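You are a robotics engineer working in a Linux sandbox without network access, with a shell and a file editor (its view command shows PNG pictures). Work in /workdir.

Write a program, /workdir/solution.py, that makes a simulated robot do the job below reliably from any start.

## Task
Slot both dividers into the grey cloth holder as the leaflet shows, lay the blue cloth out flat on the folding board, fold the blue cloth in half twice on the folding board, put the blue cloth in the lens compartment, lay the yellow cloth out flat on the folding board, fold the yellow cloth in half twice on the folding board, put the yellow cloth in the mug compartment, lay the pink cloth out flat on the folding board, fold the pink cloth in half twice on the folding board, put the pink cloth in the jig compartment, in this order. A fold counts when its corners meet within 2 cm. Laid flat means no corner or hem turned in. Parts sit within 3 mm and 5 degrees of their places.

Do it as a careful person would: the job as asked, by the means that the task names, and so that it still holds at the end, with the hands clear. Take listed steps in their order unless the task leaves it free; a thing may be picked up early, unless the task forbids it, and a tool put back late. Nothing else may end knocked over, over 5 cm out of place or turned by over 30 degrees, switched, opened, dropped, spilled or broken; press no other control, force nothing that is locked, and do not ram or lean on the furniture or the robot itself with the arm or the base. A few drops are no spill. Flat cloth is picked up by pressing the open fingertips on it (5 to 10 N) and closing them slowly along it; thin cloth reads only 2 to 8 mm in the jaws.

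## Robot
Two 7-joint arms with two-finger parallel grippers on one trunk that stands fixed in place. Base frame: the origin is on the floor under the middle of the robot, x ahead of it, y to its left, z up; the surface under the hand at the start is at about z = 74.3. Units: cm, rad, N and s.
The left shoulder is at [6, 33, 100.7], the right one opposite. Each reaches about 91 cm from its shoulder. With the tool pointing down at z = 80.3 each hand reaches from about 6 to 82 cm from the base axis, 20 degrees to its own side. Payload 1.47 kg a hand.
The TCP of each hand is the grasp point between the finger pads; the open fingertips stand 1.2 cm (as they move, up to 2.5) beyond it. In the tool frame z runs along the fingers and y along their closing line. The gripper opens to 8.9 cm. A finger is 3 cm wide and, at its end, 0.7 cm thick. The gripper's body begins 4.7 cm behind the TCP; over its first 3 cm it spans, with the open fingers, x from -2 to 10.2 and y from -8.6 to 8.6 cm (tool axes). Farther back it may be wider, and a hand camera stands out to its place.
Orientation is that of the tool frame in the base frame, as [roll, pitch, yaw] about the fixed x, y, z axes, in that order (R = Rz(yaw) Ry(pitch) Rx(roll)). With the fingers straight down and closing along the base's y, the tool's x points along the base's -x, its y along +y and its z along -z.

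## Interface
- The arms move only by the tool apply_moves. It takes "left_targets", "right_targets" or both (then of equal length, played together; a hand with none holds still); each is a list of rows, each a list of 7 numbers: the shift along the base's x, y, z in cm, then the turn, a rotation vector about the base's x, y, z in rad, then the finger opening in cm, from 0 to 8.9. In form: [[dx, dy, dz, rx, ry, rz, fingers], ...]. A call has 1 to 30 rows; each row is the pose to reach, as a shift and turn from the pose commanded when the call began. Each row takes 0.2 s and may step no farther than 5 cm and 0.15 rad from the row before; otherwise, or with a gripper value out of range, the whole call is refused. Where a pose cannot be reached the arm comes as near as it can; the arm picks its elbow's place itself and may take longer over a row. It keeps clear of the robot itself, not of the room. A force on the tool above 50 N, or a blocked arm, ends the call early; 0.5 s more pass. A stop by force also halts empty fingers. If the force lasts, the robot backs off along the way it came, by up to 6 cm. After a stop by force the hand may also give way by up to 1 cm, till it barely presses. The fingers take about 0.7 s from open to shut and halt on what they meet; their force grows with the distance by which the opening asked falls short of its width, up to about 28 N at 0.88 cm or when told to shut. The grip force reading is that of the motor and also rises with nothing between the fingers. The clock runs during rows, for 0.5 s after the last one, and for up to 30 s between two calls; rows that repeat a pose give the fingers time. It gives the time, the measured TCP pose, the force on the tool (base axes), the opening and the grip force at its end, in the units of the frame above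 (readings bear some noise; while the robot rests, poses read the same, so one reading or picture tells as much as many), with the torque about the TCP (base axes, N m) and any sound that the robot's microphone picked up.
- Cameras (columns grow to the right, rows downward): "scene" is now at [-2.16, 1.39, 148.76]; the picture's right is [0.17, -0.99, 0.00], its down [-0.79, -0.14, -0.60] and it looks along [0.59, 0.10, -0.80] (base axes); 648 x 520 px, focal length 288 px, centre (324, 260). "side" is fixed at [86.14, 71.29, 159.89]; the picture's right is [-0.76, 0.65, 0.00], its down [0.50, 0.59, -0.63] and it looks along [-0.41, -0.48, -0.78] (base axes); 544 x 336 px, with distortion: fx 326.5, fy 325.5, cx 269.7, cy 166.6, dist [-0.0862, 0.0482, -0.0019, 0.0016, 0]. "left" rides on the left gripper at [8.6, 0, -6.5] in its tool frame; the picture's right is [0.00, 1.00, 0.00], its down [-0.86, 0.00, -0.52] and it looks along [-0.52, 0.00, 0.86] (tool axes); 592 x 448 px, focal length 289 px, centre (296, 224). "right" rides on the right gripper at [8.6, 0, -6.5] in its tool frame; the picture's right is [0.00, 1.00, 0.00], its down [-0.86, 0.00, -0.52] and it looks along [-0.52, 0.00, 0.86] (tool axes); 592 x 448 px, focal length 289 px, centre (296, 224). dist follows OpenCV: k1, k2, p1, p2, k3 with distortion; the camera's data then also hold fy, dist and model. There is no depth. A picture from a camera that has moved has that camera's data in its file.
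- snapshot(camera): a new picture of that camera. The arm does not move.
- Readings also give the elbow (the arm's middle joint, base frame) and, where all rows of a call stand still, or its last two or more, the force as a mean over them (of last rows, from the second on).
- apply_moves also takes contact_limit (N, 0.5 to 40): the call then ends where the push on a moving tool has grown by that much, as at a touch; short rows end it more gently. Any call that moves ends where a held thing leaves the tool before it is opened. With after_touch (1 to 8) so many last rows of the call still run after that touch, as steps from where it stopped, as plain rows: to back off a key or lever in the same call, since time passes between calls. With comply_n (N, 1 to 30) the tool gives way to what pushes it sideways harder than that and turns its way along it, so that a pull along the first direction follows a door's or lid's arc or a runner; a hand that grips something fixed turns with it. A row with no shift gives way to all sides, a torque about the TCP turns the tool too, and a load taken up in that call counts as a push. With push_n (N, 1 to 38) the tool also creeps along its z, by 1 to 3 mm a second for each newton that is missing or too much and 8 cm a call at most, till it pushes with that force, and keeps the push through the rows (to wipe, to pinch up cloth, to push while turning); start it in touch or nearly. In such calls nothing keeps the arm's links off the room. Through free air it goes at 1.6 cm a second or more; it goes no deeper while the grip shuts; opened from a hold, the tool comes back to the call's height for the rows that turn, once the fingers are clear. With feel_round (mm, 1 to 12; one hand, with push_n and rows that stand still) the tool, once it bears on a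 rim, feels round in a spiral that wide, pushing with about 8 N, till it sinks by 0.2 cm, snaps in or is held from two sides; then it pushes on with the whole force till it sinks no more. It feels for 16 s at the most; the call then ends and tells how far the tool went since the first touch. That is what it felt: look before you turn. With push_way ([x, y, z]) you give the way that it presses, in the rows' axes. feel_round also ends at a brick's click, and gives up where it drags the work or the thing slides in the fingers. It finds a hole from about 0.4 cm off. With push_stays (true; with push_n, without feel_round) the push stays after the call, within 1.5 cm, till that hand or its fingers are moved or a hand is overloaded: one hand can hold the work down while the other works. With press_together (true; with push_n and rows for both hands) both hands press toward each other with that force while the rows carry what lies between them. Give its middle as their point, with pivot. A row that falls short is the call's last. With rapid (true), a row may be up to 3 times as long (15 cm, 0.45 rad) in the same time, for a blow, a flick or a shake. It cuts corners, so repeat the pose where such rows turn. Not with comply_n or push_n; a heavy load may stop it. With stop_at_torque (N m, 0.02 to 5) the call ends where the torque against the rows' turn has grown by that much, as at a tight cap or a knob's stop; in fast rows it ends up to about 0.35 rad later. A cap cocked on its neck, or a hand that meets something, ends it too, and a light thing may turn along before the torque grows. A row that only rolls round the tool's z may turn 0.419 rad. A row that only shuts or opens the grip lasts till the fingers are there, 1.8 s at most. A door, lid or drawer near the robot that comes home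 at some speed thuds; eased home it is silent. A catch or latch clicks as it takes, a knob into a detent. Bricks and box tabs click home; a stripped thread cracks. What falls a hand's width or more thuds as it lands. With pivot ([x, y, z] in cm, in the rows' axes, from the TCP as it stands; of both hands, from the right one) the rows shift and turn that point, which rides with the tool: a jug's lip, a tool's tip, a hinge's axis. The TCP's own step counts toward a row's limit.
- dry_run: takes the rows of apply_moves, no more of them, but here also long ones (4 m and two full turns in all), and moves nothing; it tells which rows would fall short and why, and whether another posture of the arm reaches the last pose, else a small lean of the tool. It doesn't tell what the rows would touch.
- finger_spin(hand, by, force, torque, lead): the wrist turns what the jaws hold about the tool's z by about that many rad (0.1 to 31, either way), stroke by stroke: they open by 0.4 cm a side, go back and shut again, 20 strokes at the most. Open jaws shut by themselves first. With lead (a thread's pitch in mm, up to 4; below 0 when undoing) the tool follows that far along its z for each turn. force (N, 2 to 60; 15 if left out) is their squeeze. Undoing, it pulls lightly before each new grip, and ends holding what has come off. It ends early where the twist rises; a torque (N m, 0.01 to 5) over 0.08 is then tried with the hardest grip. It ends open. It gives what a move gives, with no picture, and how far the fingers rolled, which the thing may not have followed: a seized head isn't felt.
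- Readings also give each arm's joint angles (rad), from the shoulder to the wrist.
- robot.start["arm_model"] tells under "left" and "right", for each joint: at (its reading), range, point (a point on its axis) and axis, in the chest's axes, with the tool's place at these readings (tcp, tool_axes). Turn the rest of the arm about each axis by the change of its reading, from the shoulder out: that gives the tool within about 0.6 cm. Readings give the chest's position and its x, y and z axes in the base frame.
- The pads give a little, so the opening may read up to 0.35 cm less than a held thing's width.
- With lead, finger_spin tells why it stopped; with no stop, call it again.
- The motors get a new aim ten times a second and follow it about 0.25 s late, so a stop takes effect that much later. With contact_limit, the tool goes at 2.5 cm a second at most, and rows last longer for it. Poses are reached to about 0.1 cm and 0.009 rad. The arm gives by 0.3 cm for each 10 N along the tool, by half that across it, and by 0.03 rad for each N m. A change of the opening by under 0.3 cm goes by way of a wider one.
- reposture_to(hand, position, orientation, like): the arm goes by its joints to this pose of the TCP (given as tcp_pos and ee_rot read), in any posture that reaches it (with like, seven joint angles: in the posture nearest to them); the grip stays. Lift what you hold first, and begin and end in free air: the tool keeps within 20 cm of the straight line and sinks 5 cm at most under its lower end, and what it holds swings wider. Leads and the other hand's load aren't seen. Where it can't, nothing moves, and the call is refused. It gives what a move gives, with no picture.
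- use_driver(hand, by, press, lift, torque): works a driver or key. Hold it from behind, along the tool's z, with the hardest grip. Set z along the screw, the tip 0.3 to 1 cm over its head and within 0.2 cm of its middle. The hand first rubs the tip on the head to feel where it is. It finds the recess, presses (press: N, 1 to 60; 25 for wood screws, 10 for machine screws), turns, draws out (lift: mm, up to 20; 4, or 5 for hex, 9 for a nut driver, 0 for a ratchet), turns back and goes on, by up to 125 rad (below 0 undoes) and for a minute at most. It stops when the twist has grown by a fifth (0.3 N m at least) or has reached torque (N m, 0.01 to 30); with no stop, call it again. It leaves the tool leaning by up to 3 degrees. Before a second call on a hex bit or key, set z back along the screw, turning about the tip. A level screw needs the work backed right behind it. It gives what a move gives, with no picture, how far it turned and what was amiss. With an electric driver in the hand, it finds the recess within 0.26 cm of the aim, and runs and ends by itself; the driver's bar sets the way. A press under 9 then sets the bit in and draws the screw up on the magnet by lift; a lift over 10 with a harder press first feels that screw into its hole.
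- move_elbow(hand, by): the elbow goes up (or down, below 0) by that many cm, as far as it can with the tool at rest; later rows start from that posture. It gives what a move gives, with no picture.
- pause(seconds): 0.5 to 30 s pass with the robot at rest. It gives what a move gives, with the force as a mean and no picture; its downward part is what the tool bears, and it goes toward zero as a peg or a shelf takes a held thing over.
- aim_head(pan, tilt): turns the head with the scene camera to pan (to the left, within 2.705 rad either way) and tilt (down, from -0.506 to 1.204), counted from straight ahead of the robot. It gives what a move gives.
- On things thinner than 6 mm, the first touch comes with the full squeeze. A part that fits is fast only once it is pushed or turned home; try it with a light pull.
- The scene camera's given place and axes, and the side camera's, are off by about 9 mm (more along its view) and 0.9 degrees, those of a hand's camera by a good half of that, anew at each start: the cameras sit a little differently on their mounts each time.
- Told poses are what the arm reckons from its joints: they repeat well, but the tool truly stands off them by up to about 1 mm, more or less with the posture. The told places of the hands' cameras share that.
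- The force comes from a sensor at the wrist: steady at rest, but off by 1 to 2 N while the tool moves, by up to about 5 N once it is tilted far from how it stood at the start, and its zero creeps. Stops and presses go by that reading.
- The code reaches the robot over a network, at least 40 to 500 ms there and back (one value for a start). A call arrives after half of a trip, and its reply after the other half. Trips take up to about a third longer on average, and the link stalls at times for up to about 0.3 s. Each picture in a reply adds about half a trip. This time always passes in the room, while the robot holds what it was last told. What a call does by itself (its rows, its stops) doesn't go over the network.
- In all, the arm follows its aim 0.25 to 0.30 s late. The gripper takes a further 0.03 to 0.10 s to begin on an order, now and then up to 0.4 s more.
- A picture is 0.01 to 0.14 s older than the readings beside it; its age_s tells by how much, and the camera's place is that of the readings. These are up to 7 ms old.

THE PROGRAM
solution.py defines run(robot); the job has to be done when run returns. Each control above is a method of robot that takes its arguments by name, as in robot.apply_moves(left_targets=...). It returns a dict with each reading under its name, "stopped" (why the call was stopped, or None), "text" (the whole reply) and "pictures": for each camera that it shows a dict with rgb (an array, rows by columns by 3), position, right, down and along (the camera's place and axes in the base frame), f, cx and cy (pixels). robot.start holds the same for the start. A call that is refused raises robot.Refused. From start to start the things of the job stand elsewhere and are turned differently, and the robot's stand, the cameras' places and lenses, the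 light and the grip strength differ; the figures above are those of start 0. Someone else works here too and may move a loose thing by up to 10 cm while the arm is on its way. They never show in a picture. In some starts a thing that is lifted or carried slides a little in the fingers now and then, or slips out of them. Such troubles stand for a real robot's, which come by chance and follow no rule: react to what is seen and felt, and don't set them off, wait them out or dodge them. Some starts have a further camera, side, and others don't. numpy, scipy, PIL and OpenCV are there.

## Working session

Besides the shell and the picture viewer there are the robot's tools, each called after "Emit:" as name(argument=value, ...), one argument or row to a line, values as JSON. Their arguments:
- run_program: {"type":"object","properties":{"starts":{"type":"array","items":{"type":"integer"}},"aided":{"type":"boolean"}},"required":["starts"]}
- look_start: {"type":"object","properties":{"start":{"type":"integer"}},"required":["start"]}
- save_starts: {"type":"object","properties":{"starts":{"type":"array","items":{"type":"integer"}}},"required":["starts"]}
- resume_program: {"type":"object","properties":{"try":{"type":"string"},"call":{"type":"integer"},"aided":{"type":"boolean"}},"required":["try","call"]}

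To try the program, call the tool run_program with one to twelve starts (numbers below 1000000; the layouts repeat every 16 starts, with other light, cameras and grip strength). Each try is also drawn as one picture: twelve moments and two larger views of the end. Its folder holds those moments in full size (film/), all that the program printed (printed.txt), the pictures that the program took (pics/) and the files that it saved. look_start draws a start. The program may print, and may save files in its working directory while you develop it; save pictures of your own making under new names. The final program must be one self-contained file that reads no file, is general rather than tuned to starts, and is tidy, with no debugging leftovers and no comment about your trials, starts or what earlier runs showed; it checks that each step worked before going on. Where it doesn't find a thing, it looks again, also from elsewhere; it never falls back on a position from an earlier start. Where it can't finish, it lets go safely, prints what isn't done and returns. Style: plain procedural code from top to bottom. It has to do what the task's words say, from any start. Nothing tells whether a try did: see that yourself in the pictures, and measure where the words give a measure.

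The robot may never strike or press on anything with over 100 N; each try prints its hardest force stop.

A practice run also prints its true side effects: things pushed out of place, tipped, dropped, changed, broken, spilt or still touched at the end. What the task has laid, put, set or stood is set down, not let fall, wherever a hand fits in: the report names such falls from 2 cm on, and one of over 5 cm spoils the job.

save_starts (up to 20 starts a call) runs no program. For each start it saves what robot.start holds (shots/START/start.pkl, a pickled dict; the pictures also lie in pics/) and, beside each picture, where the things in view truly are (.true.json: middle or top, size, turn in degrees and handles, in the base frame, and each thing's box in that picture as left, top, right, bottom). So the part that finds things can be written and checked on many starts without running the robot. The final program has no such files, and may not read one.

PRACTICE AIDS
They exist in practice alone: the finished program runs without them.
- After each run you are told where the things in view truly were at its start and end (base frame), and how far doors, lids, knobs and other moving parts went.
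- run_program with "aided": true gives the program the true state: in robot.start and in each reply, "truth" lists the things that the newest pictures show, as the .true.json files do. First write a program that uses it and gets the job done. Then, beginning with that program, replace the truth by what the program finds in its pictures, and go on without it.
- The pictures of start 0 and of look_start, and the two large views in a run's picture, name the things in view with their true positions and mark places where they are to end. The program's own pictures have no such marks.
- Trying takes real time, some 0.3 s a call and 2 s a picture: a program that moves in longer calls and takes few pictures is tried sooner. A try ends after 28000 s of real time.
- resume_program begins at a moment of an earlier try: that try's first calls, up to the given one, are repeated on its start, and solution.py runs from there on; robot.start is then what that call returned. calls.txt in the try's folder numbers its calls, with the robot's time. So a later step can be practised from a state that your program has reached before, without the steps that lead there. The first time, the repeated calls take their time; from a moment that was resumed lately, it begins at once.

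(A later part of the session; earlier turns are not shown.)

```bash
cd /workdir; python3 -c "
import json
for i in range(16):
    d=json.load(open(f'shots/{i}/pics/000_scene.true.json'))
    print(i)
    for t in (d if isinstance(d,list) else d.get('things',d)):
        print('   ',t)
"
mkdir -p view; python3 -c "
import cv2,numpy as np
for n,cam in enumerate(['scene']):
  for b in range(2):
    ims=[cv2.imread(f'shots/{i}/pics/000_{cam}.png')[60:400,40:620] for i in range(b*8,b*8+8)]
    for i,im in enumerate(ims): cv2.putText(im,str(i+b*8),(10,30),0,1,(0,255,255),2)
    cv2.imwrite(f'view/all_{cam}{b}.png',np.vstack([np.hstack(ims[r*2:r*2+2]) for r in range(4)]))
"
```

```text
0
    {'name': 'green divider', 'centre': [69.0, 13.5, 76.6], 'size': [33.8, 0.4, 4.5], 'yaw': -90.0, 'tilt': 0, 'foot_top_z': [74.4, 78.9], 'box': [273, 211, 371, 232]}
    {'name': 'orange divider', 'centre': [73.0, 13.5, 76.6], 'size': [33.8, 0.4, 4.5], 'yaw': -90.0, 'tilt': 0, 'foot_top_z': [74.4, 78.9], 'box': [276, 203, 371, 221]}
    {'name': 'blue cloth', 'centre': [42.8, 45.5, 75.4], 'corners': [[33.3, 38.0, 74.4], [47.3, 36.5, 75.2], [54.5, 53.0, 74.2], [35.3, 55.5, 74.1]], 'top_z': 80.4, 'own_corners': [[47.9, 37.5, 75.8], [54.5, 53.0, 74.2], [35.3, 55.5, 74.1], [33.3, 38.0, 74.4]], 'lies_open': 0.47, 'box': [166, 244, 240, 305]}
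    {'name': 'folding board', 'top': [50.0, 13.5, 74.3], 'size': [32.0, 32.0], 'yaw': 90.0}
    {'name': 'lens compartment', 'top': [43.9, -14.9, 74.4], 'size': [16.6, 16.6], 'yaw': 90.0}
    {'name': 'yellow cloth', 'centre': [54.8, 43.5, 75.5], 'corners': [[49.6, 49.2, 74.1], [49.5, 34.4, 74.1], [59.9, 35.5, 76.7], [60.0, 52.2, 74.8]], 'top_z': 78.5, 'own_corners': [[49.5, 34.4, 74.1], [58.7, 34.6, 74.1], [60.0, 50.8, 74.1], [49.6, 49.2, 74.1]], 'lies_open': 0.31, 'box': [203, 228, 255, 266]}
    {'name': 'mug compartment', 'top': [43.9, -32.1, 74.4], 'size': [16.6, 16.6], 'yaw': 90.0}
    {'name': 'pink cloth', 'centre': [71.1, 47.4, 75.2], 'corners': [[64.4, 56.0, 74.1], [61.1, 38.3, 74.1], [81.6, 38.5, 74.7], [78.9, 58.6, 74.1]], 'top_z': 78.1, 'own_corners': [[81.6, 38.5, 74.7], [78.9, 58.6, 74.1], [64.4, 56.0, 74.1], [61.1, 38.3, 74.1]], 'lies_open': 0.51, 'box': [203, 194, 263, 233]}
    {'name': 'jig compartment', 'top': [61.1, -14.9, 74.4], 'size': [16.6, 16.6], 'yaw': 90.0}
1
    {'name': 'green divider', 'centre': [69.0, -1.5, 76.6], 'size': [33.8, 0.4, 4.5], 'yaw': -90.0, 'tilt': 0, 'foot_top_z': [74.4, 78.9], 'box': [273, 223, 357, 236]}
    {'name': 'orange divider', 'centre': [77.2, 0.7, 76.2], 'size': [33.8, 0.4, 4.5], 'yaw': -89.0, 'tilt': 0, 'foot_top_z': [74.0, 78.5], 'box': [269, 210, 349, 224]}
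    {'name': 'blue cloth', 'centre': [42.3, 26.6, 75.4], 'corners': [[31.7, 15.2, 74.2], [47.8, 16.6, 75.5], [53.6, 33.0, 77.0], [33.2, 36.2, 74.1]], 'top_z': 78.8, 'own_corners': [[49.4, 18.3, 74.1], [53.6, 33.0, 77.0], [33.2, 36.2, 74.1], [31.7, 15.2, 74.2]], 'lies_open': 0.53, 'box': [206, 265, 270, 323]}
    {'name': 'folding board', 'top': [50.0, -1.5, 74.3], 'size': [32.0, 32.0], 'yaw': 90.0}
    {'name': 'lens compartment', 'top': [43.9, -29.9, 74.4], 'size': [16.6, 16.6], 'yaw': 90.0}
    {'name': 'yellow cloth', 'centre': [54.8, 28.6, 75.5], 'corners': [[49.7, 34.2, 74.1], [49.1, 19.6, 74.1], [60.0, 20.5, 76.8], [60.0, 37.2, 74.8]], 'top_z': 78.5, 'own_corners': [[49.1, 19.6, 74.1], [58.7, 19.6, 74.1], [60.0, 35.8, 74.1], [49.7, 34.2, 74.1]], 'lies_open': 0.31, 'box': [214, 250, 263, 277]}
    {'name': 'mug compartment', 'top': [43.9, -47.1, 74.4], 'size': [16.6, 16.6], 'yaw': 90.0}
    {'name': 'pink cloth', 'centre': [73.4, 33.4, 74.1], 'corners': [[59.8, 22.5, 76.7], [85.0, 18.2, 74.1], [88.5, 44.0, 74.2], [62.5, 47.7, 74.1]], 'top_z': 76.7, 'own_corners': [[85.0, 18.2, 74.1], [88.5, 44.0, 74.2], [62.5, 47.7, 74.1], [59.8, 22.5, 76.7]], 'lies_open': 1.0, 'box': [192, 209, 269, 254]}
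    {'name': 'jig compartment', 'top': [61.1, -29.9, 74.4], 'size': [16.6, 16.6], 'yaw': 90.0}
2
    {'name': 'green divider', 'centre': [59.0, -21.5, 76.6], 'size': [33.8, 0.4, 4.5], 'yaw': -90.0, 'tilt': 0, 'foot_top_z': [74.4, 78.9], 'box': [263, 185, 353, 220]}
    {'name': 'orange divider', 'centre': [63.0, -21.5, 76.6], 'size': [33.8, 0.4, 4.5], 'yaw': -90.0, 'tilt': 0, 'foot_top_z': [74.4, 78.9], 'box': [260, 178, 349, 211]}
    {'name': 'blue cloth', 'centre': [33.3, 11.3, 75.5], 'corners': [[25.6, 20.7, 74.1], [26.1, 1.5, 74.8], [40.1, 2.5, 77.0], [45.5, 19.4, 74.2]], 'top_z': 79.2, 'own_corners': [[40.1, 2.5, 77.0], [45.5, 19.4, 74.2], [25.6, 20.7, 74.1], [27.1, 0.8, 74.3]], 'lies_open': 0.44, 'box': [202, 267, 277, 334]}
    {'name': 'folding board', 'top': [40.0, -21.5, 74.3], 'size': [32.0, 32.0], 'yaw': 90.0}
    {'name': 'lens compartment', 'top': [33.9, -49.9, 74.4], 'size': [16.6, 16.6], 'yaw': 90.0}
    {'name': 'yellow cloth', 'centre': [44.8, 8.5, 75.5], 'corners': [[39.6, 14.1, 74.1], [39.1, -0.5, 74.1], [49.8, 0.4, 76.7], [50.0, 17.1, 74.7]], 'top_z': 78.5, 'own_corners': [[39.1, -0.5, 74.1], [48.6, -0.4, 74.1], [50.0, 15.8, 74.1], [39.6, 14.1, 74.1]], 'lies_open': 0.31, 'box': [208, 241, 270, 279]}
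    {'name': 'mug compartment', 'top': [33.9, -67.1, 74.4], 'size': [16.6, 16.6], 'yaw': 90.0}
    {'name': 'pink cloth', 'centre': [63.1, 11.5, 74.2], 'corners': [[49.7, 0.0, 76.1], [75.2, -3.1, 74.1], [77.8, 22.6, 74.2], [51.7, 25.6, 74.1]], 'top_z': 76.5, 'own_corners': [[75.2, -3.1, 74.1], [77.8, 22.6, 74.2], [51.7, 25.6, 74.1], [49.7, 0.0, 76.1]], 'lies_open': 1.0, 'box': [180, 191, 259, 264]}
    {'name': 'jig compartment', 'top': [51.1, -49.9, 74.4], 'size': [16.6, 16.6], 'yaw': 90.0}
    {'name': 'leaflet', 'centre': [75.1, -25.8, 87.3], 'size': [42.0, 19.3, 26.5], 'yaw': -92.0, 'tilt': 0, 'foot_top_z': [74.0, 100.5], 'box': [232, 89, 364, 206]}
3
    {'name': 'green divider', 'centre': [69.0, 13.5, 76.6], 'size': [33.8, 0.4, 4.5], 'yaw': -90.0, 'tilt': 0, 'foot_top_z': [74.4, 78.9], 'box': [255, 209, 362, 230]}
    {'name': 'orange divider', 'centre': [73.0, 13.5, 76.6], 'size': [33.8, 0.4, 4.5], 'yaw': -90.0, 'tilt': 0, 'foot_top_z': [74.4, 78.9], 'box': [258, 201, 355, 219]}
    {'name': 'blue cloth', 'centre': [42.8, 45.9, 75.4], 'corners': [[35.4, 37.1, 74.1], [47.4, 36.7, 76.4], [53.7, 54.8, 75.2], [37.6, 56.3, 75.1]], 'top_z': 79.1, 'own_corners': [[47.7, 38.7, 76.7], [53.7, 54.8, 75.2], [37.6, 56.3, 75.1], [38.0, 34.4, 74.3]], 'lies_open': 0.5, 'box': [134, 245, 218, 311]}
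    {'name': 'folding board', 'top': [50.0, 13.5, 74.3], 'size': [32.0, 32.0], 'yaw': 90.0}
    {'name': 'lens compartment', 'top': [43.9, -14.9, 74.4], 'size': [16.6, 16.6], 'yaw': 90.0}
    {'name': 'yellow cloth', 'centre': [54.8, 43.5, 75.5], 'corners': [[49.6, 49.2, 74.1], [49.6, 34.4, 74.1], [59.9, 35.5, 76.6], [60.0, 52.1, 74.7]], 'top_z': 78.5, 'own_corners': [[49.6, 34.4, 74.1], [58.7, 34.6, 74.1], [60.0, 50.8, 74.1], [49.6, 49.2, 74.1]], 'lies_open': 0.31, 'box': [177, 229, 236, 270]}
    {'name': 'mug compartment', 'top': [43.9, -32.1, 74.4], 'size': [16.6, 16.6], 'yaw': 90.0}
    {'name': 'pink cloth', 'centre': [70.2, 43.5, 75.2], 'corners': [[62.3, 52.9, 74.1], [60.2, 34.3, 74.1], [80.6, 34.5, 74.7], [76.8, 54.3, 74.1]], 'top_z': 78.2, 'own_corners': [[80.6, 34.5, 74.7], [76.8, 54.3, 74.1], [62.3, 52.9, 74.1], [60.2, 34.3, 74.1]], 'lies_open': 0.51, 'box': [184, 193, 254, 239]}
    {'name': 'jig compartment', 'top': [61.1, -14.9, 74.4], 'size': [16.6, 16.6], 'yaw': 90.0}
4
    {'name': 'green divider', 'centre': [64.0, -6.5, 76.6], 'size': [33.8, 0.4, 4.5], 'yaw': -90.0, 'tilt': 0, 'foot_top_z': [74.4, 78.9], 'box': [257, 210, 350, 231]}
    {'name': 'orange divider', 'centre': [67.9, -6.8, 76.6], 'size': [33.8, 0.4, 4.5], 'yaw': -90.0, 'tilt': 0, 'foot_top_z': [74.4, 78.9], 'box': [257, 202, 349, 221]}
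    {'name': 'blue cloth', 'centre': [35.3, 20.9, 75.2], 'corners': [[25.9, 11.8, 74.3], [41.5, 10.4, 75.6], [44.9, 29.6, 76.2], [28.0, 30.6, 74.1]], 'top_z': 77.6, 'own_corners': [[38.3, 11.7, 74.1], [44.9, 29.6, 76.2], [28.0, 30.6, 74.1], [25.9, 11.8, 74.3]], 'lies_open': 0.5, 'box': [189, 281, 264, 339]}
    {'name': 'folding board', 'top': [45.0, -6.5, 74.3], 'size': [32.0, 32.0], 'yaw': 90.0}
    {'name': 'lens compartment', 'top': [38.9, -34.9, 74.4], 'size': [16.6, 16.6], 'yaw': 90.0}
    {'name': 'yellow cloth', 'centre': [49.8, 23.5, 75.5], 'corners': [[44.6, 29.2, 74.1], [44.6, 14.4, 74.1], [54.9, 15.5, 76.6], [55.0, 32.1, 74.7]], 'top_z': 78.5, 'own_corners': [[44.6, 14.4, 74.1], [53.7, 14.6, 74.1], [55.0, 30.8, 74.1], [44.6, 29.2, 74.1]], 'lies_open': 0.31, 'box': [192, 248, 249, 284]}
    {'name': 'mug compartment', 'top': [38.9, -52.1, 74.4], 'size': [16.6, 16.6], 'yaw': 90.0}
    {'name': 'pink cloth', 'centre': [69.0, 25.9, 74.1], 'corners': [[55.9, 38.3, 74.1], [56.7, 12.6, 74.2], [83.0, 12.9, 74.1], [82.2, 38.8, 74.2]], 'top_z': 75.2, 'own_corners': [[83.0, 12.9, 74.1], [82.2, 38.8, 74.2], [55.9, 38.3, 74.1], [56.7, 12.6, 74.2]], 'lies_open': 1.0, 'box': [177, 197, 254, 260]}
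    {'name': 'jig compartment', 'top': [56.1, -34.9, 74.4], 'size': [16.6, 16.6], 'yaw': 90.0}
    {'name': 'leaflet', 'centre': [82.6, -12.2, 87.3], 'size': [42.0, 19.3, 26.5], 'yaw': -94.0, 'tilt': 0, 'foot_top_z': [74.0, 100.5], 'box': [247, 118, 369, 210]}
5
    {'name': 'green divider', 'centre': [64.0, 3.5, 76.6], 'size': [33.8, 0.4, 4.5], 'yaw': -90.0, 'tilt': 0, 'foot_top_z': [74.4, 78.9], 'box': [263, 215, 372, 226]}
    {'name': 'orange divider', 'centre': [68.0, 3.5, 76.6], 'size': [33.8, 0.4, 4.5], 'yaw': -90.0, 'tilt': 0, 'foot_top_z': [74.4, 78.9], 'box': [264, 206, 371, 216]}
    {'name': 'blue cloth', 'centre': [35.7, 30.3, 75.4], 'corners': [[27.9, 39.1, 74.1], [29.2, 20.8, 74.1], [43.4, 21.1, 75.8], [43.9, 39.5, 76.7]], 'top_z': 78.3, 'own_corners': [[42.7, 25.4, 74.1], [43.9, 39.5, 76.7], [27.9, 39.1, 74.1], [29.2, 20.8, 74.1]], 'lies_open': 0.44, 'box': [176, 273, 254, 337]}
    {'name': 'folding board', 'top': [45.0, 3.5, 74.3], 'size': [32.0, 32.0], 'yaw': 90.0}
    {'name': 'lens compartment', 'top': [38.9, -24.9, 74.4], 'size': [16.6, 16.6], 'yaw': 90.0}
    {'name': 'yellow cloth', 'centre': [49.8, 33.5, 75.5], 'corners': [[44.6, 39.2, 74.1], [44.1, 24.5, 74.1], [55.0, 25.5, 76.7], [55.0, 42.1, 74.7]], 'top_z': 78.5, 'own_corners': [[44.1, 24.5, 74.1], [53.7, 24.6, 74.1], [55.0, 40.8, 74.1], [44.6, 39.2, 74.1]], 'lies_open': 0.31, 'box': [186, 240, 247, 279]}
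    {'name': 'mug compartment', 'top': [38.9, -42.1, 74.4], 'size': [16.6, 16.6], 'yaw': 90.0}
    {'name': 'pink cloth', 'centre': [65.0, 32.4, 75.5], 'corners': [[60.4, 24.2, 74.1], [67.0, 21.6, 74.2], [72.0, 38.5, 74.8], [59.6, 39.9, 74.1]], 'top_z': 79.0, 'own_corners': [[60.4, 24.2, 74.1], [67.0, 21.6, 74.2], [68.9, 42.7, 74.3], [59.6, 39.9, 74.1]], 'lies_open': 0.32, 'box': [200, 204, 263, 240]}
    {'name': 'jig compartment', 'top': [56.1, -24.9, 74.4], 'size': [16.6, 16.6], 'yaw': 90.0}
    {'name': 'leaflet', 'centre': [82.9, -2.6, 87.3], 'size': [42.0, 19.3, 26.5], 'yaw': -90.0, 'tilt': 0, 'foot_top_z': [74.0, 100.5], 'box': [267, 105, 393, 205]}
6
    {'name': 'green divider', 'centre': [69.0, 3.5, 76.6], 'size': [33.8, 0.4, 4.5], 'yaw': -90.0, 'tilt': 0, 'foot_top_z': [74.4, 78.9], 'box': [268, 220, 350, 232]}
    {'name': 'orange divider', 'centre': [73.0, 3.5, 76.6], 'size': [33.8, 0.4, 4.5], 'yaw': -90.0, 'tilt': 0, 'foot_top_z': [74.4, 78.9], 'box': [269, 214, 347, 224]}
    {'name': 'blue cloth', 'centre': [42.0, 37.3, 75.3], 'corners': [[33.0, 29.3, 74.4], [48.2, 28.6, 75.8], [53.2, 46.7, 74.4], [34.3, 47.0, 76.3]], 'top_z': 78.8, 'own_corners': [[48.7, 29.5, 74.1], [53.2, 46.7, 74.4], [34.3, 47.0, 76.3], [33.0, 29.3, 74.4]], 'lies_open': 0.5, 'box': [179, 265, 244, 315]}
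    {'name': 'folding board', 'top': [50.0, 3.5, 74.3], 'size': [32.0, 32.0], 'yaw': 90.0}
    {'name': 'lens compartment', 'top': [43.9, -24.9, 74.4], 'size': [16.6, 16.6], 'yaw': 90.0}
    {'name': 'yellow cloth', 'centre': [54.8, 33.5, 75.5], 'corners': [[49.6, 39.2, 74.1], [49.1, 24.5, 74.1], [60.0, 25.5, 76.6], [60.1, 42.1, 74.7]], 'top_z': 78.5, 'own_corners': [[49.1, 24.5, 74.1], [58.7, 24.6, 74.1], [60.0, 40.8, 74.1], [49.6, 39.2, 74.1]], 'lies_open': 0.31, 'box': [210, 244, 257, 278]}
    {'name': 'mug compartment', 'top': [43.9, -42.1, 74.4], 'size': [16.6, 16.6], 'yaw': 90.0}
    {'name': 'pink cloth', 'centre': [73.8, 37.6, 75.2], 'corners': [[66.2, 46.8, 74.1], [63.6, 29.1, 74.1], [82.4, 28.5, 74.1], [82.2, 48.0, 74.1]], 'top_z': 78.1, 'own_corners': [[82.4, 28.5, 74.1], [82.2, 48.0, 74.1], [66.2, 46.8, 74.1], [63.6, 29.1, 74.1]], 'lies_open': 0.5, 'box': [206, 208, 254, 243]}
    {'name': 'jig compartment', 'top': [61.1, -24.9, 74.4], 'size': [16.6, 16.6], 'yaw': 90.0}
7
    {'name': 'green divider', 'centre': [64.0, -1.5, 76.6], 'size': [33.8, 0.4, 4.5], 'yaw': -90.0, 'tilt': 0, 'foot_top_z': [74.4, 78.9], 'box': [255, 205, 362, 224]}
    {'name': 'orange divider', 'centre': [68.0, -1.5, 76.6], 'size': [33.8, 0.4, 4.5], 'yaw': -90.0, 'tilt': 0, 'foot_top_z': [74.4, 78.9], 'box': [255, 197, 359, 213]}
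    {'name': 'blue cloth', 'centre': [37.6, 30.0, 75.6], 'corners': [[28.9, 19.4, 74.8], [44.1, 23.2, 76.3], [49.0, 38.5, 75.2], [30.2, 40.3, 75.3]], 'top_z': 81.1, 'own_corners': [[44.1, 23.2, 76.3], [49.0, 38.5, 75.2], [30.2, 40.3, 75.3], [28.9, 19.4, 74.8]], 'lies_open': 0.44, 'box': [156, 267, 238, 333]}
    {'name': 'folding board', 'top': [45.0, -1.5, 74.3], 'size': [32.0, 32.0], 'yaw': 90.0}
    {'name': 'lens compartment', 'top': [38.9, -29.9, 74.4], 'size': [16.6, 16.6], 'yaw': 90.0}
    {'name': 'yellow cloth', 'centre': [49.8, 28.5, 75.5], 'corners': [[44.6, 34.2, 74.1], [44.1, 19.5, 74.1], [55.0, 20.5, 76.7], [55.0, 37.1, 74.8]], 'top_z': 78.5, 'own_corners': [[44.1, 19.5, 74.1], [53.7, 19.6, 74.1], [55.0, 35.8, 74.1], [44.6, 34.2, 74.1]], 'lies_open': 0.31, 'box': [181, 241, 243, 283]}
    {'name': 'mug compartment', 'top': [38.9, -47.1, 74.4], 'size': [16.6, 16.6], 'yaw': 90.0}
    {'name': 'pink cloth', 'centre': [67.1, 31.9, 75.2], 'corners': [[57.6, 40.5, 74.1], [57.9, 22.5, 74.1], [75.2, 23.7, 74.6], [74.8, 41.8, 74.1]], 'top_z': 78.3, 'own_corners': [[75.2, 23.7, 74.6], [74.8, 41.8, 74.1], [57.6, 40.5, 74.1], [57.9, 22.5, 74.1]], 'lies_open': 0.47, 'box': [176, 203, 234, 246]}
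    {'name': 'jig compartment', 'top': [56.1, -29.9, 74.4], 'size': [16.6, 16.6], 'yaw': 90.0}
8
    {'name': 'green divider', 'centre': [64.0, 3.5, 76.6], 'size': [33.8, 0.4, 4.5], 'yaw': -90.0, 'tilt': 0, 'foot_top_z': [74.4, 78.9], 'box': [278, 225, 366, 234]}
    {'name': 'orange divider', 'centre': [68.0, 3.5, 76.6], 'size': [33.8, 0.4, 4.5], 'yaw': -90.0, 'tilt': 0, 'foot_top_z': [74.4, 78.9], 'box': [279, 217, 365, 226]}
    {'name': 'blue cloth', 'centre': [39.4, 35.0, 75.8], 'corners': [[32.8, 24.0, 74.2], [47.2, 26.9, 74.3], [49.6, 44.0, 75.1], [32.3, 44.8, 76.7]], 'top_z': 80.1, 'own_corners': [[47.2, 26.9, 74.3], [49.6, 44.0, 75.1], [32.3, 44.8, 76.7], [32.8, 24.0, 74.2]], 'lies_open': 0.47, 'box': [191, 258, 256, 311]}
    {'name': 'folding board', 'top': [45.0, 3.5, 74.3], 'size': [32.0, 32.0], 'yaw': 90.0}
    {'name': 'lens compartment', 'top': [38.9, -24.9, 74.4], 'size': [16.6, 16.6], 'yaw': 90.0}
    {'name': 'yellow cloth', 'centre': [49.8, 33.5, 75.5], 'corners': [[44.6, 39.2, 74.1], [44.5, 24.3, 74.1], [55.0, 25.5, 76.6], [55.0, 42.1, 74.7]], 'top_z': 78.5, 'own_corners': [[44.5, 24.3, 74.1], [53.7, 24.6, 74.1], [55.0, 40.8, 74.1], [44.6, 39.2, 74.1]], 'lies_open': 0.31, 'box': [217, 244, 266, 278]}
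    {'name': 'mug compartment', 'top': [38.9, -42.1, 74.4], 'size': [16.6, 16.6], 'yaw': 90.0}
    {'name': 'pink cloth', 'centre': [65.4, 33.6, 75.3], 'corners': [[57.9, 42.8, 74.1], [55.9, 25.4, 74.1], [74.3, 23.5, 74.1], [73.8, 44.3, 74.1]], 'top_z': 78.0, 'own_corners': [[74.3, 23.5, 74.1], [73.8, 44.3, 74.1], [57.9, 42.8, 74.1], [55.9, 25.4, 74.1]], 'lies_open': 0.5, 'box': [221, 212, 276, 249]}
    {'name': 'jig compartment', 'top': [56.1, -24.9, 74.4], 'size': [16.6, 16.6], 'yaw': 90.0}
    {'name': 'leaflet', 'centre': [81.6, -9.6, 87.3], 'size': [42.0, 19.3, 26.5], 'yaw': -92.0, 'tilt': 0, 'foot_top_z': [74.0, 100.5], 'box': [302, 138, 415, 222]}
9
    {'name': 'green divider', 'centre': [64.0, 3.5, 76.6], 'size': [33.8, 0.4, 4.5], 'yaw': -90.0, 'tilt': 0, 'foot_top_z': [74.4, 78.9], 'box': [252, 215, 357, 227]}
    {'name': 'orange divider', 'centre': [68.0, 3.5, 76.6], 'size': [33.8, 0.4, 4.5], 'yaw': -90.0, 'tilt': 0, 'foot_top_z': [74.4, 78.9], 'box': [254, 206, 355, 217]}
    {'name': 'blue cloth', 'centre': [37.0, 34.0, 75.4], 'corners': [[28.1, 43.3, 74.1], [29.0, 24.6, 74.4], [42.7, 26.3, 76.0], [48.2, 42.3, 74.6]], 'top_z': 78.9, 'own_corners': [[42.7, 26.3, 76.0], [48.2, 42.3, 74.6], [28.1, 43.3, 74.1], [29.0, 24.6, 74.4]], 'lies_open': 0.47, 'box': [154, 266, 231, 330]}
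    {'name': 'folding board', 'top': [45.0, 3.5, 74.3], 'size': [32.0, 32.0], 'yaw': 90.0}
    {'name': 'lens compartment', 'top': [38.9, -24.9, 74.4], 'size': [16.6, 16.6], 'yaw': 90.0}
    {'name': 'yellow cloth', 'centre': [49.8, 33.5, 75.5], 'corners': [[44.6, 39.2, 74.1], [44.1, 24.5, 74.1], [54.9, 25.5, 76.6], [55.0, 42.1, 74.8]], 'top_z': 78.5, 'own_corners': [[44.1, 24.5, 74.1], [53.7, 24.6, 74.1], [55.0, 40.8, 74.1], [44.6, 39.2, 74.1]], 'lies_open': 0.31, 'box': [178, 241, 238, 281]}
    {'name': 'mug compartment', 'top': [38.9, -42.1, 74.4], 'size': [16.6, 16.6], 'yaw': 90.0}
    {'name': 'pink cloth', 'centre': [64.9, 33.7, 75.3], 'corners': [[57.1, 43.0, 74.1], [56.3, 25.9, 74.4], [73.5, 23.5, 74.1], [72.8, 44.4, 74.1]], 'top_z': 78.1, 'own_corners': [[73.5, 23.5, 74.1], [72.8, 44.4, 74.1], [57.1, 43.0, 74.1], [55.4, 26.9, 74.1]], 'lies_open': 0.49, 'box': [182, 203, 249, 246]}
    {'name': 'jig compartment', 'top': [56.1, -24.9, 74.4], 'size': [16.6, 16.6], 'yaw': 90.0}
    {'name': 'leaflet', 'centre': [80.6, -7.5, 87.3], 'size': [42.0, 19.3, 26.5], 'yaw': -93.0, 'tilt': 0, 'foot_top_z': [74.0, 100.5], 'box': [271, 112, 406, 211]}
10
    {'name': 'green divider', 'centre': [64.0, 3.5, 76.6], 'size': [33.8, 0.4, 4.5], 'yaw': -90.0, 'tilt': 0, 'foot_top_z': [74.4, 78.9], 'box': [264, 219, 358, 230]}
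    {'name': 'orange divider', 'centre': [70.3, 3.2, 76.2], 'size': [33.8, 0.4, 4.5], 'yaw': -91.0, 'tilt': 0, 'foot_top_z': [74.0, 78.5], 'box': [267, 208, 349, 218]}
    {'name': 'blue cloth', 'centre': [38.0, 36.1, 75.3], 'corners': [[29.4, 45.2, 74.6], [31.0, 23.9, 74.8], [45.8, 27.2, 76.0], [50.5, 44.4, 74.7]], 'top_z': 79.0, 'own_corners': [[45.8, 27.2, 76.0], [50.5, 44.4, 74.7], [31.5, 46.6, 74.1], [31.0, 23.9, 74.8]], 'lies_open': 0.52, 'box': [168, 261, 243, 321]}
    {'name': 'folding board', 'top': [45.0, 3.5, 74.3], 'size': [32.0, 32.0], 'yaw': 90.0}
    {'name': 'lens compartment', 'top': [38.9, -24.9, 74.4], 'size': [16.6, 16.6], 'yaw': 90.0}
    {'name': 'yellow cloth', 'centre': [49.8, 33.5, 75.5], 'corners': [[44.6, 39.2, 74.1], [44.0, 24.5, 74.1], [54.9, 25.5, 76.7], [55.0, 42.1, 74.8]], 'top_z': 78.5, 'own_corners': [[44.0, 24.5, 74.1], [53.7, 24.6, 74.1], [55.0, 40.8, 74.1], [44.6, 39.2, 74.1]], 'lies_open': 0.31, 'box': [197, 244, 251, 281]}
    {'name': 'mug compartment', 'top': [38.9, -42.1, 74.4], 'size': [16.6, 16.6], 'yaw': 90.0}
    {'name': 'pink cloth', 'centre': [65.1, 35.2, 75.3], 'corners': [[57.2, 44.5, 74.1], [55.6, 27.6, 74.1], [73.9, 25.0, 74.1], [73.3, 45.8, 74.1]], 'top_z': 78.0, 'own_corners': [[73.9, 25.0, 74.1], [73.3, 45.8, 74.1], [57.2, 44.5, 74.1], [55.6, 27.6, 74.1]], 'lies_open': 0.5, 'box': [196, 208, 257, 248]}
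    {'name': 'jig compartment', 'top': [56.1, -24.9, 74.4], 'size': [16.6, 16.6], 'yaw': 90.0}
11
    {'name': 'green divider', 'centre': [64.0, 3.5, 76.6], 'size': [33.8, 0.4, 4.5], 'yaw': -90.0, 'tilt': 0, 'foot_top_z': [74.4, 78.9], 'box': [273, 221, 359, 231]}
    {'name': 'orange divider', 'centre': [68.0, 3.5, 76.6], 'size': [33.8, 0.4, 4.5], 'yaw': -90.0, 'tilt': 0, 'foot_top_z': [74.4, 78.9], 'box': [274, 214, 359, 223]}
    {'name': 'blue cloth', 'centre': [36.4, 34.9, 75.3], 'corners': [[30.5, 22.5, 74.1], [42.9, 26.6, 76.2], [48.0, 43.2, 74.9], [29.7, 45.4, 76.1]], 'top_z': 78.3, 'own_corners': [[41.1, 26.5, 74.4], [48.0, 43.2, 74.9], [29.7, 45.4, 76.1], [30.5, 22.5, 74.1]], 'lies_open': 0.52, 'box': [181, 260, 255, 315]}
    {'name': 'folding board', 'top': [45.0, 3.5, 74.3], 'size': [32.0, 32.0], 'yaw': 90.0}
    {'name': 'lens compartment', 'top': [38.9, -24.9, 74.4], 'size': [16.6, 16.6], 'yaw': 90.0}
    {'name': 'yellow cloth', 'centre': [49.8, 33.5, 75.5], 'corners': [[44.6, 39.2, 74.1], [44.3, 24.4, 74.1], [54.9, 25.5, 76.7], [55.0, 42.1, 74.8]], 'top_z': 78.5, 'own_corners': [[44.3, 24.4, 74.1], [53.7, 24.6, 74.1], [55.0, 40.8, 74.1], [44.6, 39.2, 74.1]], 'lies_open': 0.31, 'box': [211, 241, 260, 275]}
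    {'name': 'mug compartment', 'top': [38.9, -42.1, 74.4], 'size': [16.6, 16.6], 'yaw': 90.0}
    {'name': 'pink cloth', 'centre': [66.9, 37.7, 75.2], 'corners': [[59.5, 46.9, 74.1], [56.8, 28.6, 74.1], [75.6, 28.6, 74.1], [74.6, 48.1, 74.1]], 'top_z': 78.1, 'own_corners': [[75.6, 28.6, 74.1], [74.6, 48.1, 74.1], [59.5, 46.9, 74.1], [56.8, 28.6, 74.1]], 'lies_open': 0.5, 'box': [206, 206, 258, 244]}
    {'name': 'jig compartment', 'top': [56.1, -24.9, 74.4], 'size': [16.6, 16.6], 'yaw': 90.0}
12
    {'name': 'green divider', 'centre': [69.1, 13.7, 76.6], 'size': [33.8, 0.4, 4.5], 'yaw': -90.0, 'tilt': 0, 'foot_top_z': [74.4, 78.9], 'box': [279, 219, 373, 240]}
    {'name': 'orange divider', 'centre': [73.0, 13.5, 76.6], 'size': [33.8, 0.4, 4.5], 'yaw': -90.0, 'tilt': 0, 'foot_top_z': [74.4, 78.9], 'box': [282, 212, 354, 228]}
    {'name': 'blue cloth', 'centre': [40.8, 45.5, 75.2], 'corners': [[32.7, 55.0, 74.1], [31.6, 35.3, 74.1], [48.9, 37.7, 74.1], [50.6, 55.1, 74.1]], 'top_z': 77.9, 'own_corners': [[48.9, 37.7, 74.1], [50.6, 55.1, 74.1], [32.7, 55.0, 74.1], [31.6, 35.3, 74.1]], 'lies_open': 0.5, 'box': [171, 257, 247, 316]}
    {'name': 'folding board', 'top': [50.0, 13.5, 74.3], 'size': [32.0, 32.0], 'yaw': 90.0}
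    {'name': 'lens compartment', 'top': [43.9, -14.9, 74.4], 'size': [16.6, 16.6], 'yaw': 90.0}
    {'name': 'yellow cloth', 'centre': [54.8, 43.5, 75.5], 'corners': [[49.6, 49.2, 74.1], [49.0, 34.6, 74.1], [59.9, 35.5, 76.8], [60.0, 52.1, 74.7]], 'top_z': 78.5, 'own_corners': [[49.0, 34.6, 74.1], [58.7, 34.6, 74.1], [60.0, 50.8, 74.1], [49.6, 49.2, 74.1]], 'lies_open': 0.31, 'box': [212, 235, 262, 272]}
    {'name': 'mug compartment', 'top': [43.9, -32.1, 74.4], 'size': [16.6, 16.6], 'yaw': 90.0}
    {'name': 'pink cloth', 'centre': [72.2, 46.8, 74.2], 'corners': [[58.0, 57.7, 74.6], [60.9, 32.7, 74.2], [87.1, 35.0, 74.1], [84.1, 60.8, 74.2]], 'top_z': 76.9, 'own_corners': [[87.1, 35.0, 74.1], [84.1, 60.8, 74.2], [58.0, 57.7, 74.6], [60.9, 32.7, 74.2]], 'lies_open': 1.0, 'box': [200, 196, 280, 244]}
    {'name': 'jig compartment', 'top': [61.1, -14.9, 74.4], 'size': [16.6, 16.6], 'yaw': 90.0}
13
    {'name': 'green divider', 'centre': [59.0, -31.5, 76.6], 'size': [33.8, 0.4, 4.5], 'yaw': -90.0, 'tilt': 0, 'foot_top_z': [74.4, 78.9], 'box': [256, 167, 361, 217]}
    {'name': 'orange divider', 'centre': [63.0, -31.5, 76.6], 'size': [33.8, 0.4, 4.5], 'yaw': -90.0, 'tilt': 0, 'foot_top_z': [74.4, 78.9], 'box': [251, 159, 354, 207]}
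    {'name': 'blue cloth', 'centre': [34.0, 3.1, 75.6], 'corners': [[26.9, -10.1, 74.3], [41.7, -4.7, 76.8], [45.8, 12.1, 74.1], [25.9, 11.5, 74.5]], 'top_z': 80.0, 'own_corners': [[41.7, -4.7, 76.8], [45.8, 12.1, 74.1], [25.0, 10.7, 75.1], [26.9, -10.1, 74.3]], 'lies_open': 0.52, 'box': [180, 272, 290, 362]}
    {'name': 'folding board', 'top': [40.0, -31.5, 74.3], 'size': [32.0, 32.0], 'yaw': 90.0}
    {'name': 'lens compartment', 'top': [33.9, -59.9, 74.4], 'size': [16.6, 16.6], 'yaw': 90.0}
    {'name': 'yellow cloth', 'centre': [44.8, -1.5, 75.5], 'corners': [[39.6, 4.2, 74.1], [39.0, -10.4, 74.1], [50.0, -9.5, 76.6], [50.1, 7.1, 74.7]], 'top_z': 78.5, 'own_corners': [[39.0, -10.4, 74.1], [48.7, -10.4, 74.1], [50.0, 5.8, 74.1], [39.6, 4.2, 74.1]], 'lies_open': 0.31, 'box': [194, 242, 273, 287]}
    {'name': 'mug compartment', 'top': [33.9, -77.1, 74.4], 'size': [16.6, 16.6], 'yaw': 90.0}
    {'name': 'pink cloth', 'centre': [60.9, 2.4, 75.3], 'corners': [[51.2, 9.8, 74.4], [50.9, -7.6, 74.1], [67.2, -5.4, 75.4], [72.3, 10.6, 74.1]], 'top_z': 78.9, 'own_corners': [[67.2, -5.4, 75.4], [72.3, 10.6, 74.1], [51.2, 9.8, 74.4], [50.9, -7.6, 74.1]], 'lies_open': 0.48, 'box': [160, 206, 246, 270]}
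    {'name': 'jig compartment', 'top': [51.1, -59.9, 74.4], 'size': [16.6, 16.6], 'yaw': 90.0}
    {'name': 'leaflet', 'centre': [79.0, -22.8, 87.3], 'size': [42.0, 19.3, 26.5], 'yaw': -83.0, 'tilt': 0, 'foot_top_z': [74.0, 100.5], 'box': [159, 53, 330, 211]}
14
    {'name': 'green divider', 'centre': [69.0, 8.5, 76.6], 'size': [33.8, 0.4, 4.5], 'yaw': -90.0, 'tilt': 0, 'foot_top_z': [74.4, 78.9], 'box': [272, 219, 362, 233]}
    {'name': 'orange divider', 'centre': [73.0, 8.5, 76.6], 'size': [33.8, 0.4, 4.5], 'yaw': -90.0, 'tilt': 0, 'foot_top_z': [74.4, 78.9], 'box': [274, 211, 362, 224]}
    {'name': 'blue cloth', 'centre': [44.8, 41.0, 75.8], 'corners': [[38.3, 29.9, 74.1], [53.0, 32.8, 74.2], [53.5, 50.0, 76.5], [38.2, 51.1, 74.1]], 'top_z': 80.2, 'own_corners': [[53.0, 32.8, 74.2], [53.5, 50.0, 76.5], [38.2, 51.1, 74.1], [38.3, 29.9, 74.1]], 'lies_open': 0.46, 'box': [179, 249, 245, 300]}
    {'name': 'folding board', 'top': [50.0, 8.5, 74.3], 'size': [32.0, 32.0], 'yaw': 90.0}
    {'name': 'lens compartment', 'top': [43.9, -19.9, 74.4], 'size': [16.6, 16.6], 'yaw': 90.0}
    {'name': 'yellow cloth', 'centre': [54.8, 38.5, 75.5], 'corners': [[49.6, 44.2, 74.1], [47.8, 31.0, 74.2], [59.9, 30.5, 76.6], [60.0, 47.1, 74.7]], 'top_z': 78.5, 'own_corners': [[49.7, 29.2, 74.1], [58.7, 29.6, 74.1], [60.0, 45.8, 74.1], [49.6, 44.2, 74.1]], 'lies_open': 0.31, 'box': [208, 237, 257, 271]}
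    {'name': 'mug compartment', 'top': [43.9, -37.1, 74.4], 'size': [16.6, 16.6], 'yaw': 90.0}
    {'name': 'pink cloth', 'centre': [73.5, 41.4, 74.1], 'corners': [[58.4, 50.8, 75.1], [63.9, 26.1, 74.2], [89.7, 31.4, 74.1], [83.7, 56.6, 74.2]], 'top_z': 76.0, 'own_corners': [[89.7, 31.4, 74.1], [83.7, 56.6, 74.2], [58.4, 50.8, 75.1], [63.9, 26.1, 74.2]], 'lies_open': 1.0, 'box': [201, 193, 270, 242]}
    {'name': 'jig compartment', 'top': [61.1, -19.9, 74.4], 'size': [16.6, 16.6], 'yaw': 90.0}
15
    {'name': 'green divider', 'centre': [74.0, 2.9, 76.6], 'size': [33.8, 0.4, 4.5], 'yaw': -90.0, 'tilt': 0, 'foot_top_z': [74.4, 78.9], 'box': [256, 217, 358, 228]}
    {'name': 'orange divider', 'centre': [78.0, 3.5, 76.6], 'size': [33.8, 0.4, 4.5], 'yaw': -90.0, 'tilt': 0, 'foot_top_z': [74.4, 78.9], 'box': [256, 209, 330, 219]}
    {'name': 'blue cloth', 'centre': [50.0, 34.2, 76.0], 'corners': [[41.4, 22.9, 74.1], [57.8, 25.6, 76.0], [60.2, 42.3, 75.9], [43.0, 44.4, 76.2]], 'top_z': 80.4, 'own_corners': [[56.5, 25.9, 74.1], [60.2, 42.3, 75.9], [43.0, 44.4, 76.2], [41.4, 22.9, 74.1]], 'lies_open': 0.49, 'box': [155, 253, 234, 313]}
    {'name': 'folding board', 'top': [55.0, 3.5, 74.3], 'size': [32.0, 32.0], 'yaw': 90.0}
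    {'name': 'lens compartment', 'top': [48.9, -24.9, 74.4], 'size': [16.6, 16.6], 'yaw': 90.0}
    {'name': 'yellow cloth', 'centre': [59.8, 33.5, 75.5], 'corners': [[54.6, 39.2, 74.1], [54.3, 24.5, 74.1], [64.9, 25.5, 76.7], [65.0, 42.2, 74.8]], 'top_z': 78.5, 'own_corners': [[54.3, 24.5, 74.1], [63.7, 24.6, 74.1], [65.0, 40.8, 74.1], [54.6, 39.2, 74.1]], 'lies_open': 0.31, 'box': [182, 240, 240, 278]}
    {'name': 'mug compartment', 'top': [48.9, -42.1, 74.4], 'size': [16.6, 16.6], 'yaw': 90.0}
    {'name': 'pink cloth', 'centre': [75.5, 34.7, 75.2], 'corners': [[66.3, 43.2, 74.1], [67.4, 24.5, 74.1], [86.0, 25.6, 74.7], [84.2, 45.5, 74.1]], 'top_z': 78.3, 'own_corners': [[86.0, 25.6, 74.7], [84.2, 45.5, 74.1], [66.3, 43.2, 74.1], [67.4, 24.5, 74.1]], 'lies_open': 0.51, 'box': [184, 203, 246, 245]}
    {'name': 'jig compartment', 'top': [66.1, -24.9, 74.4], 'size': [16.6, 16.6], 'yaw': 90.0}
```

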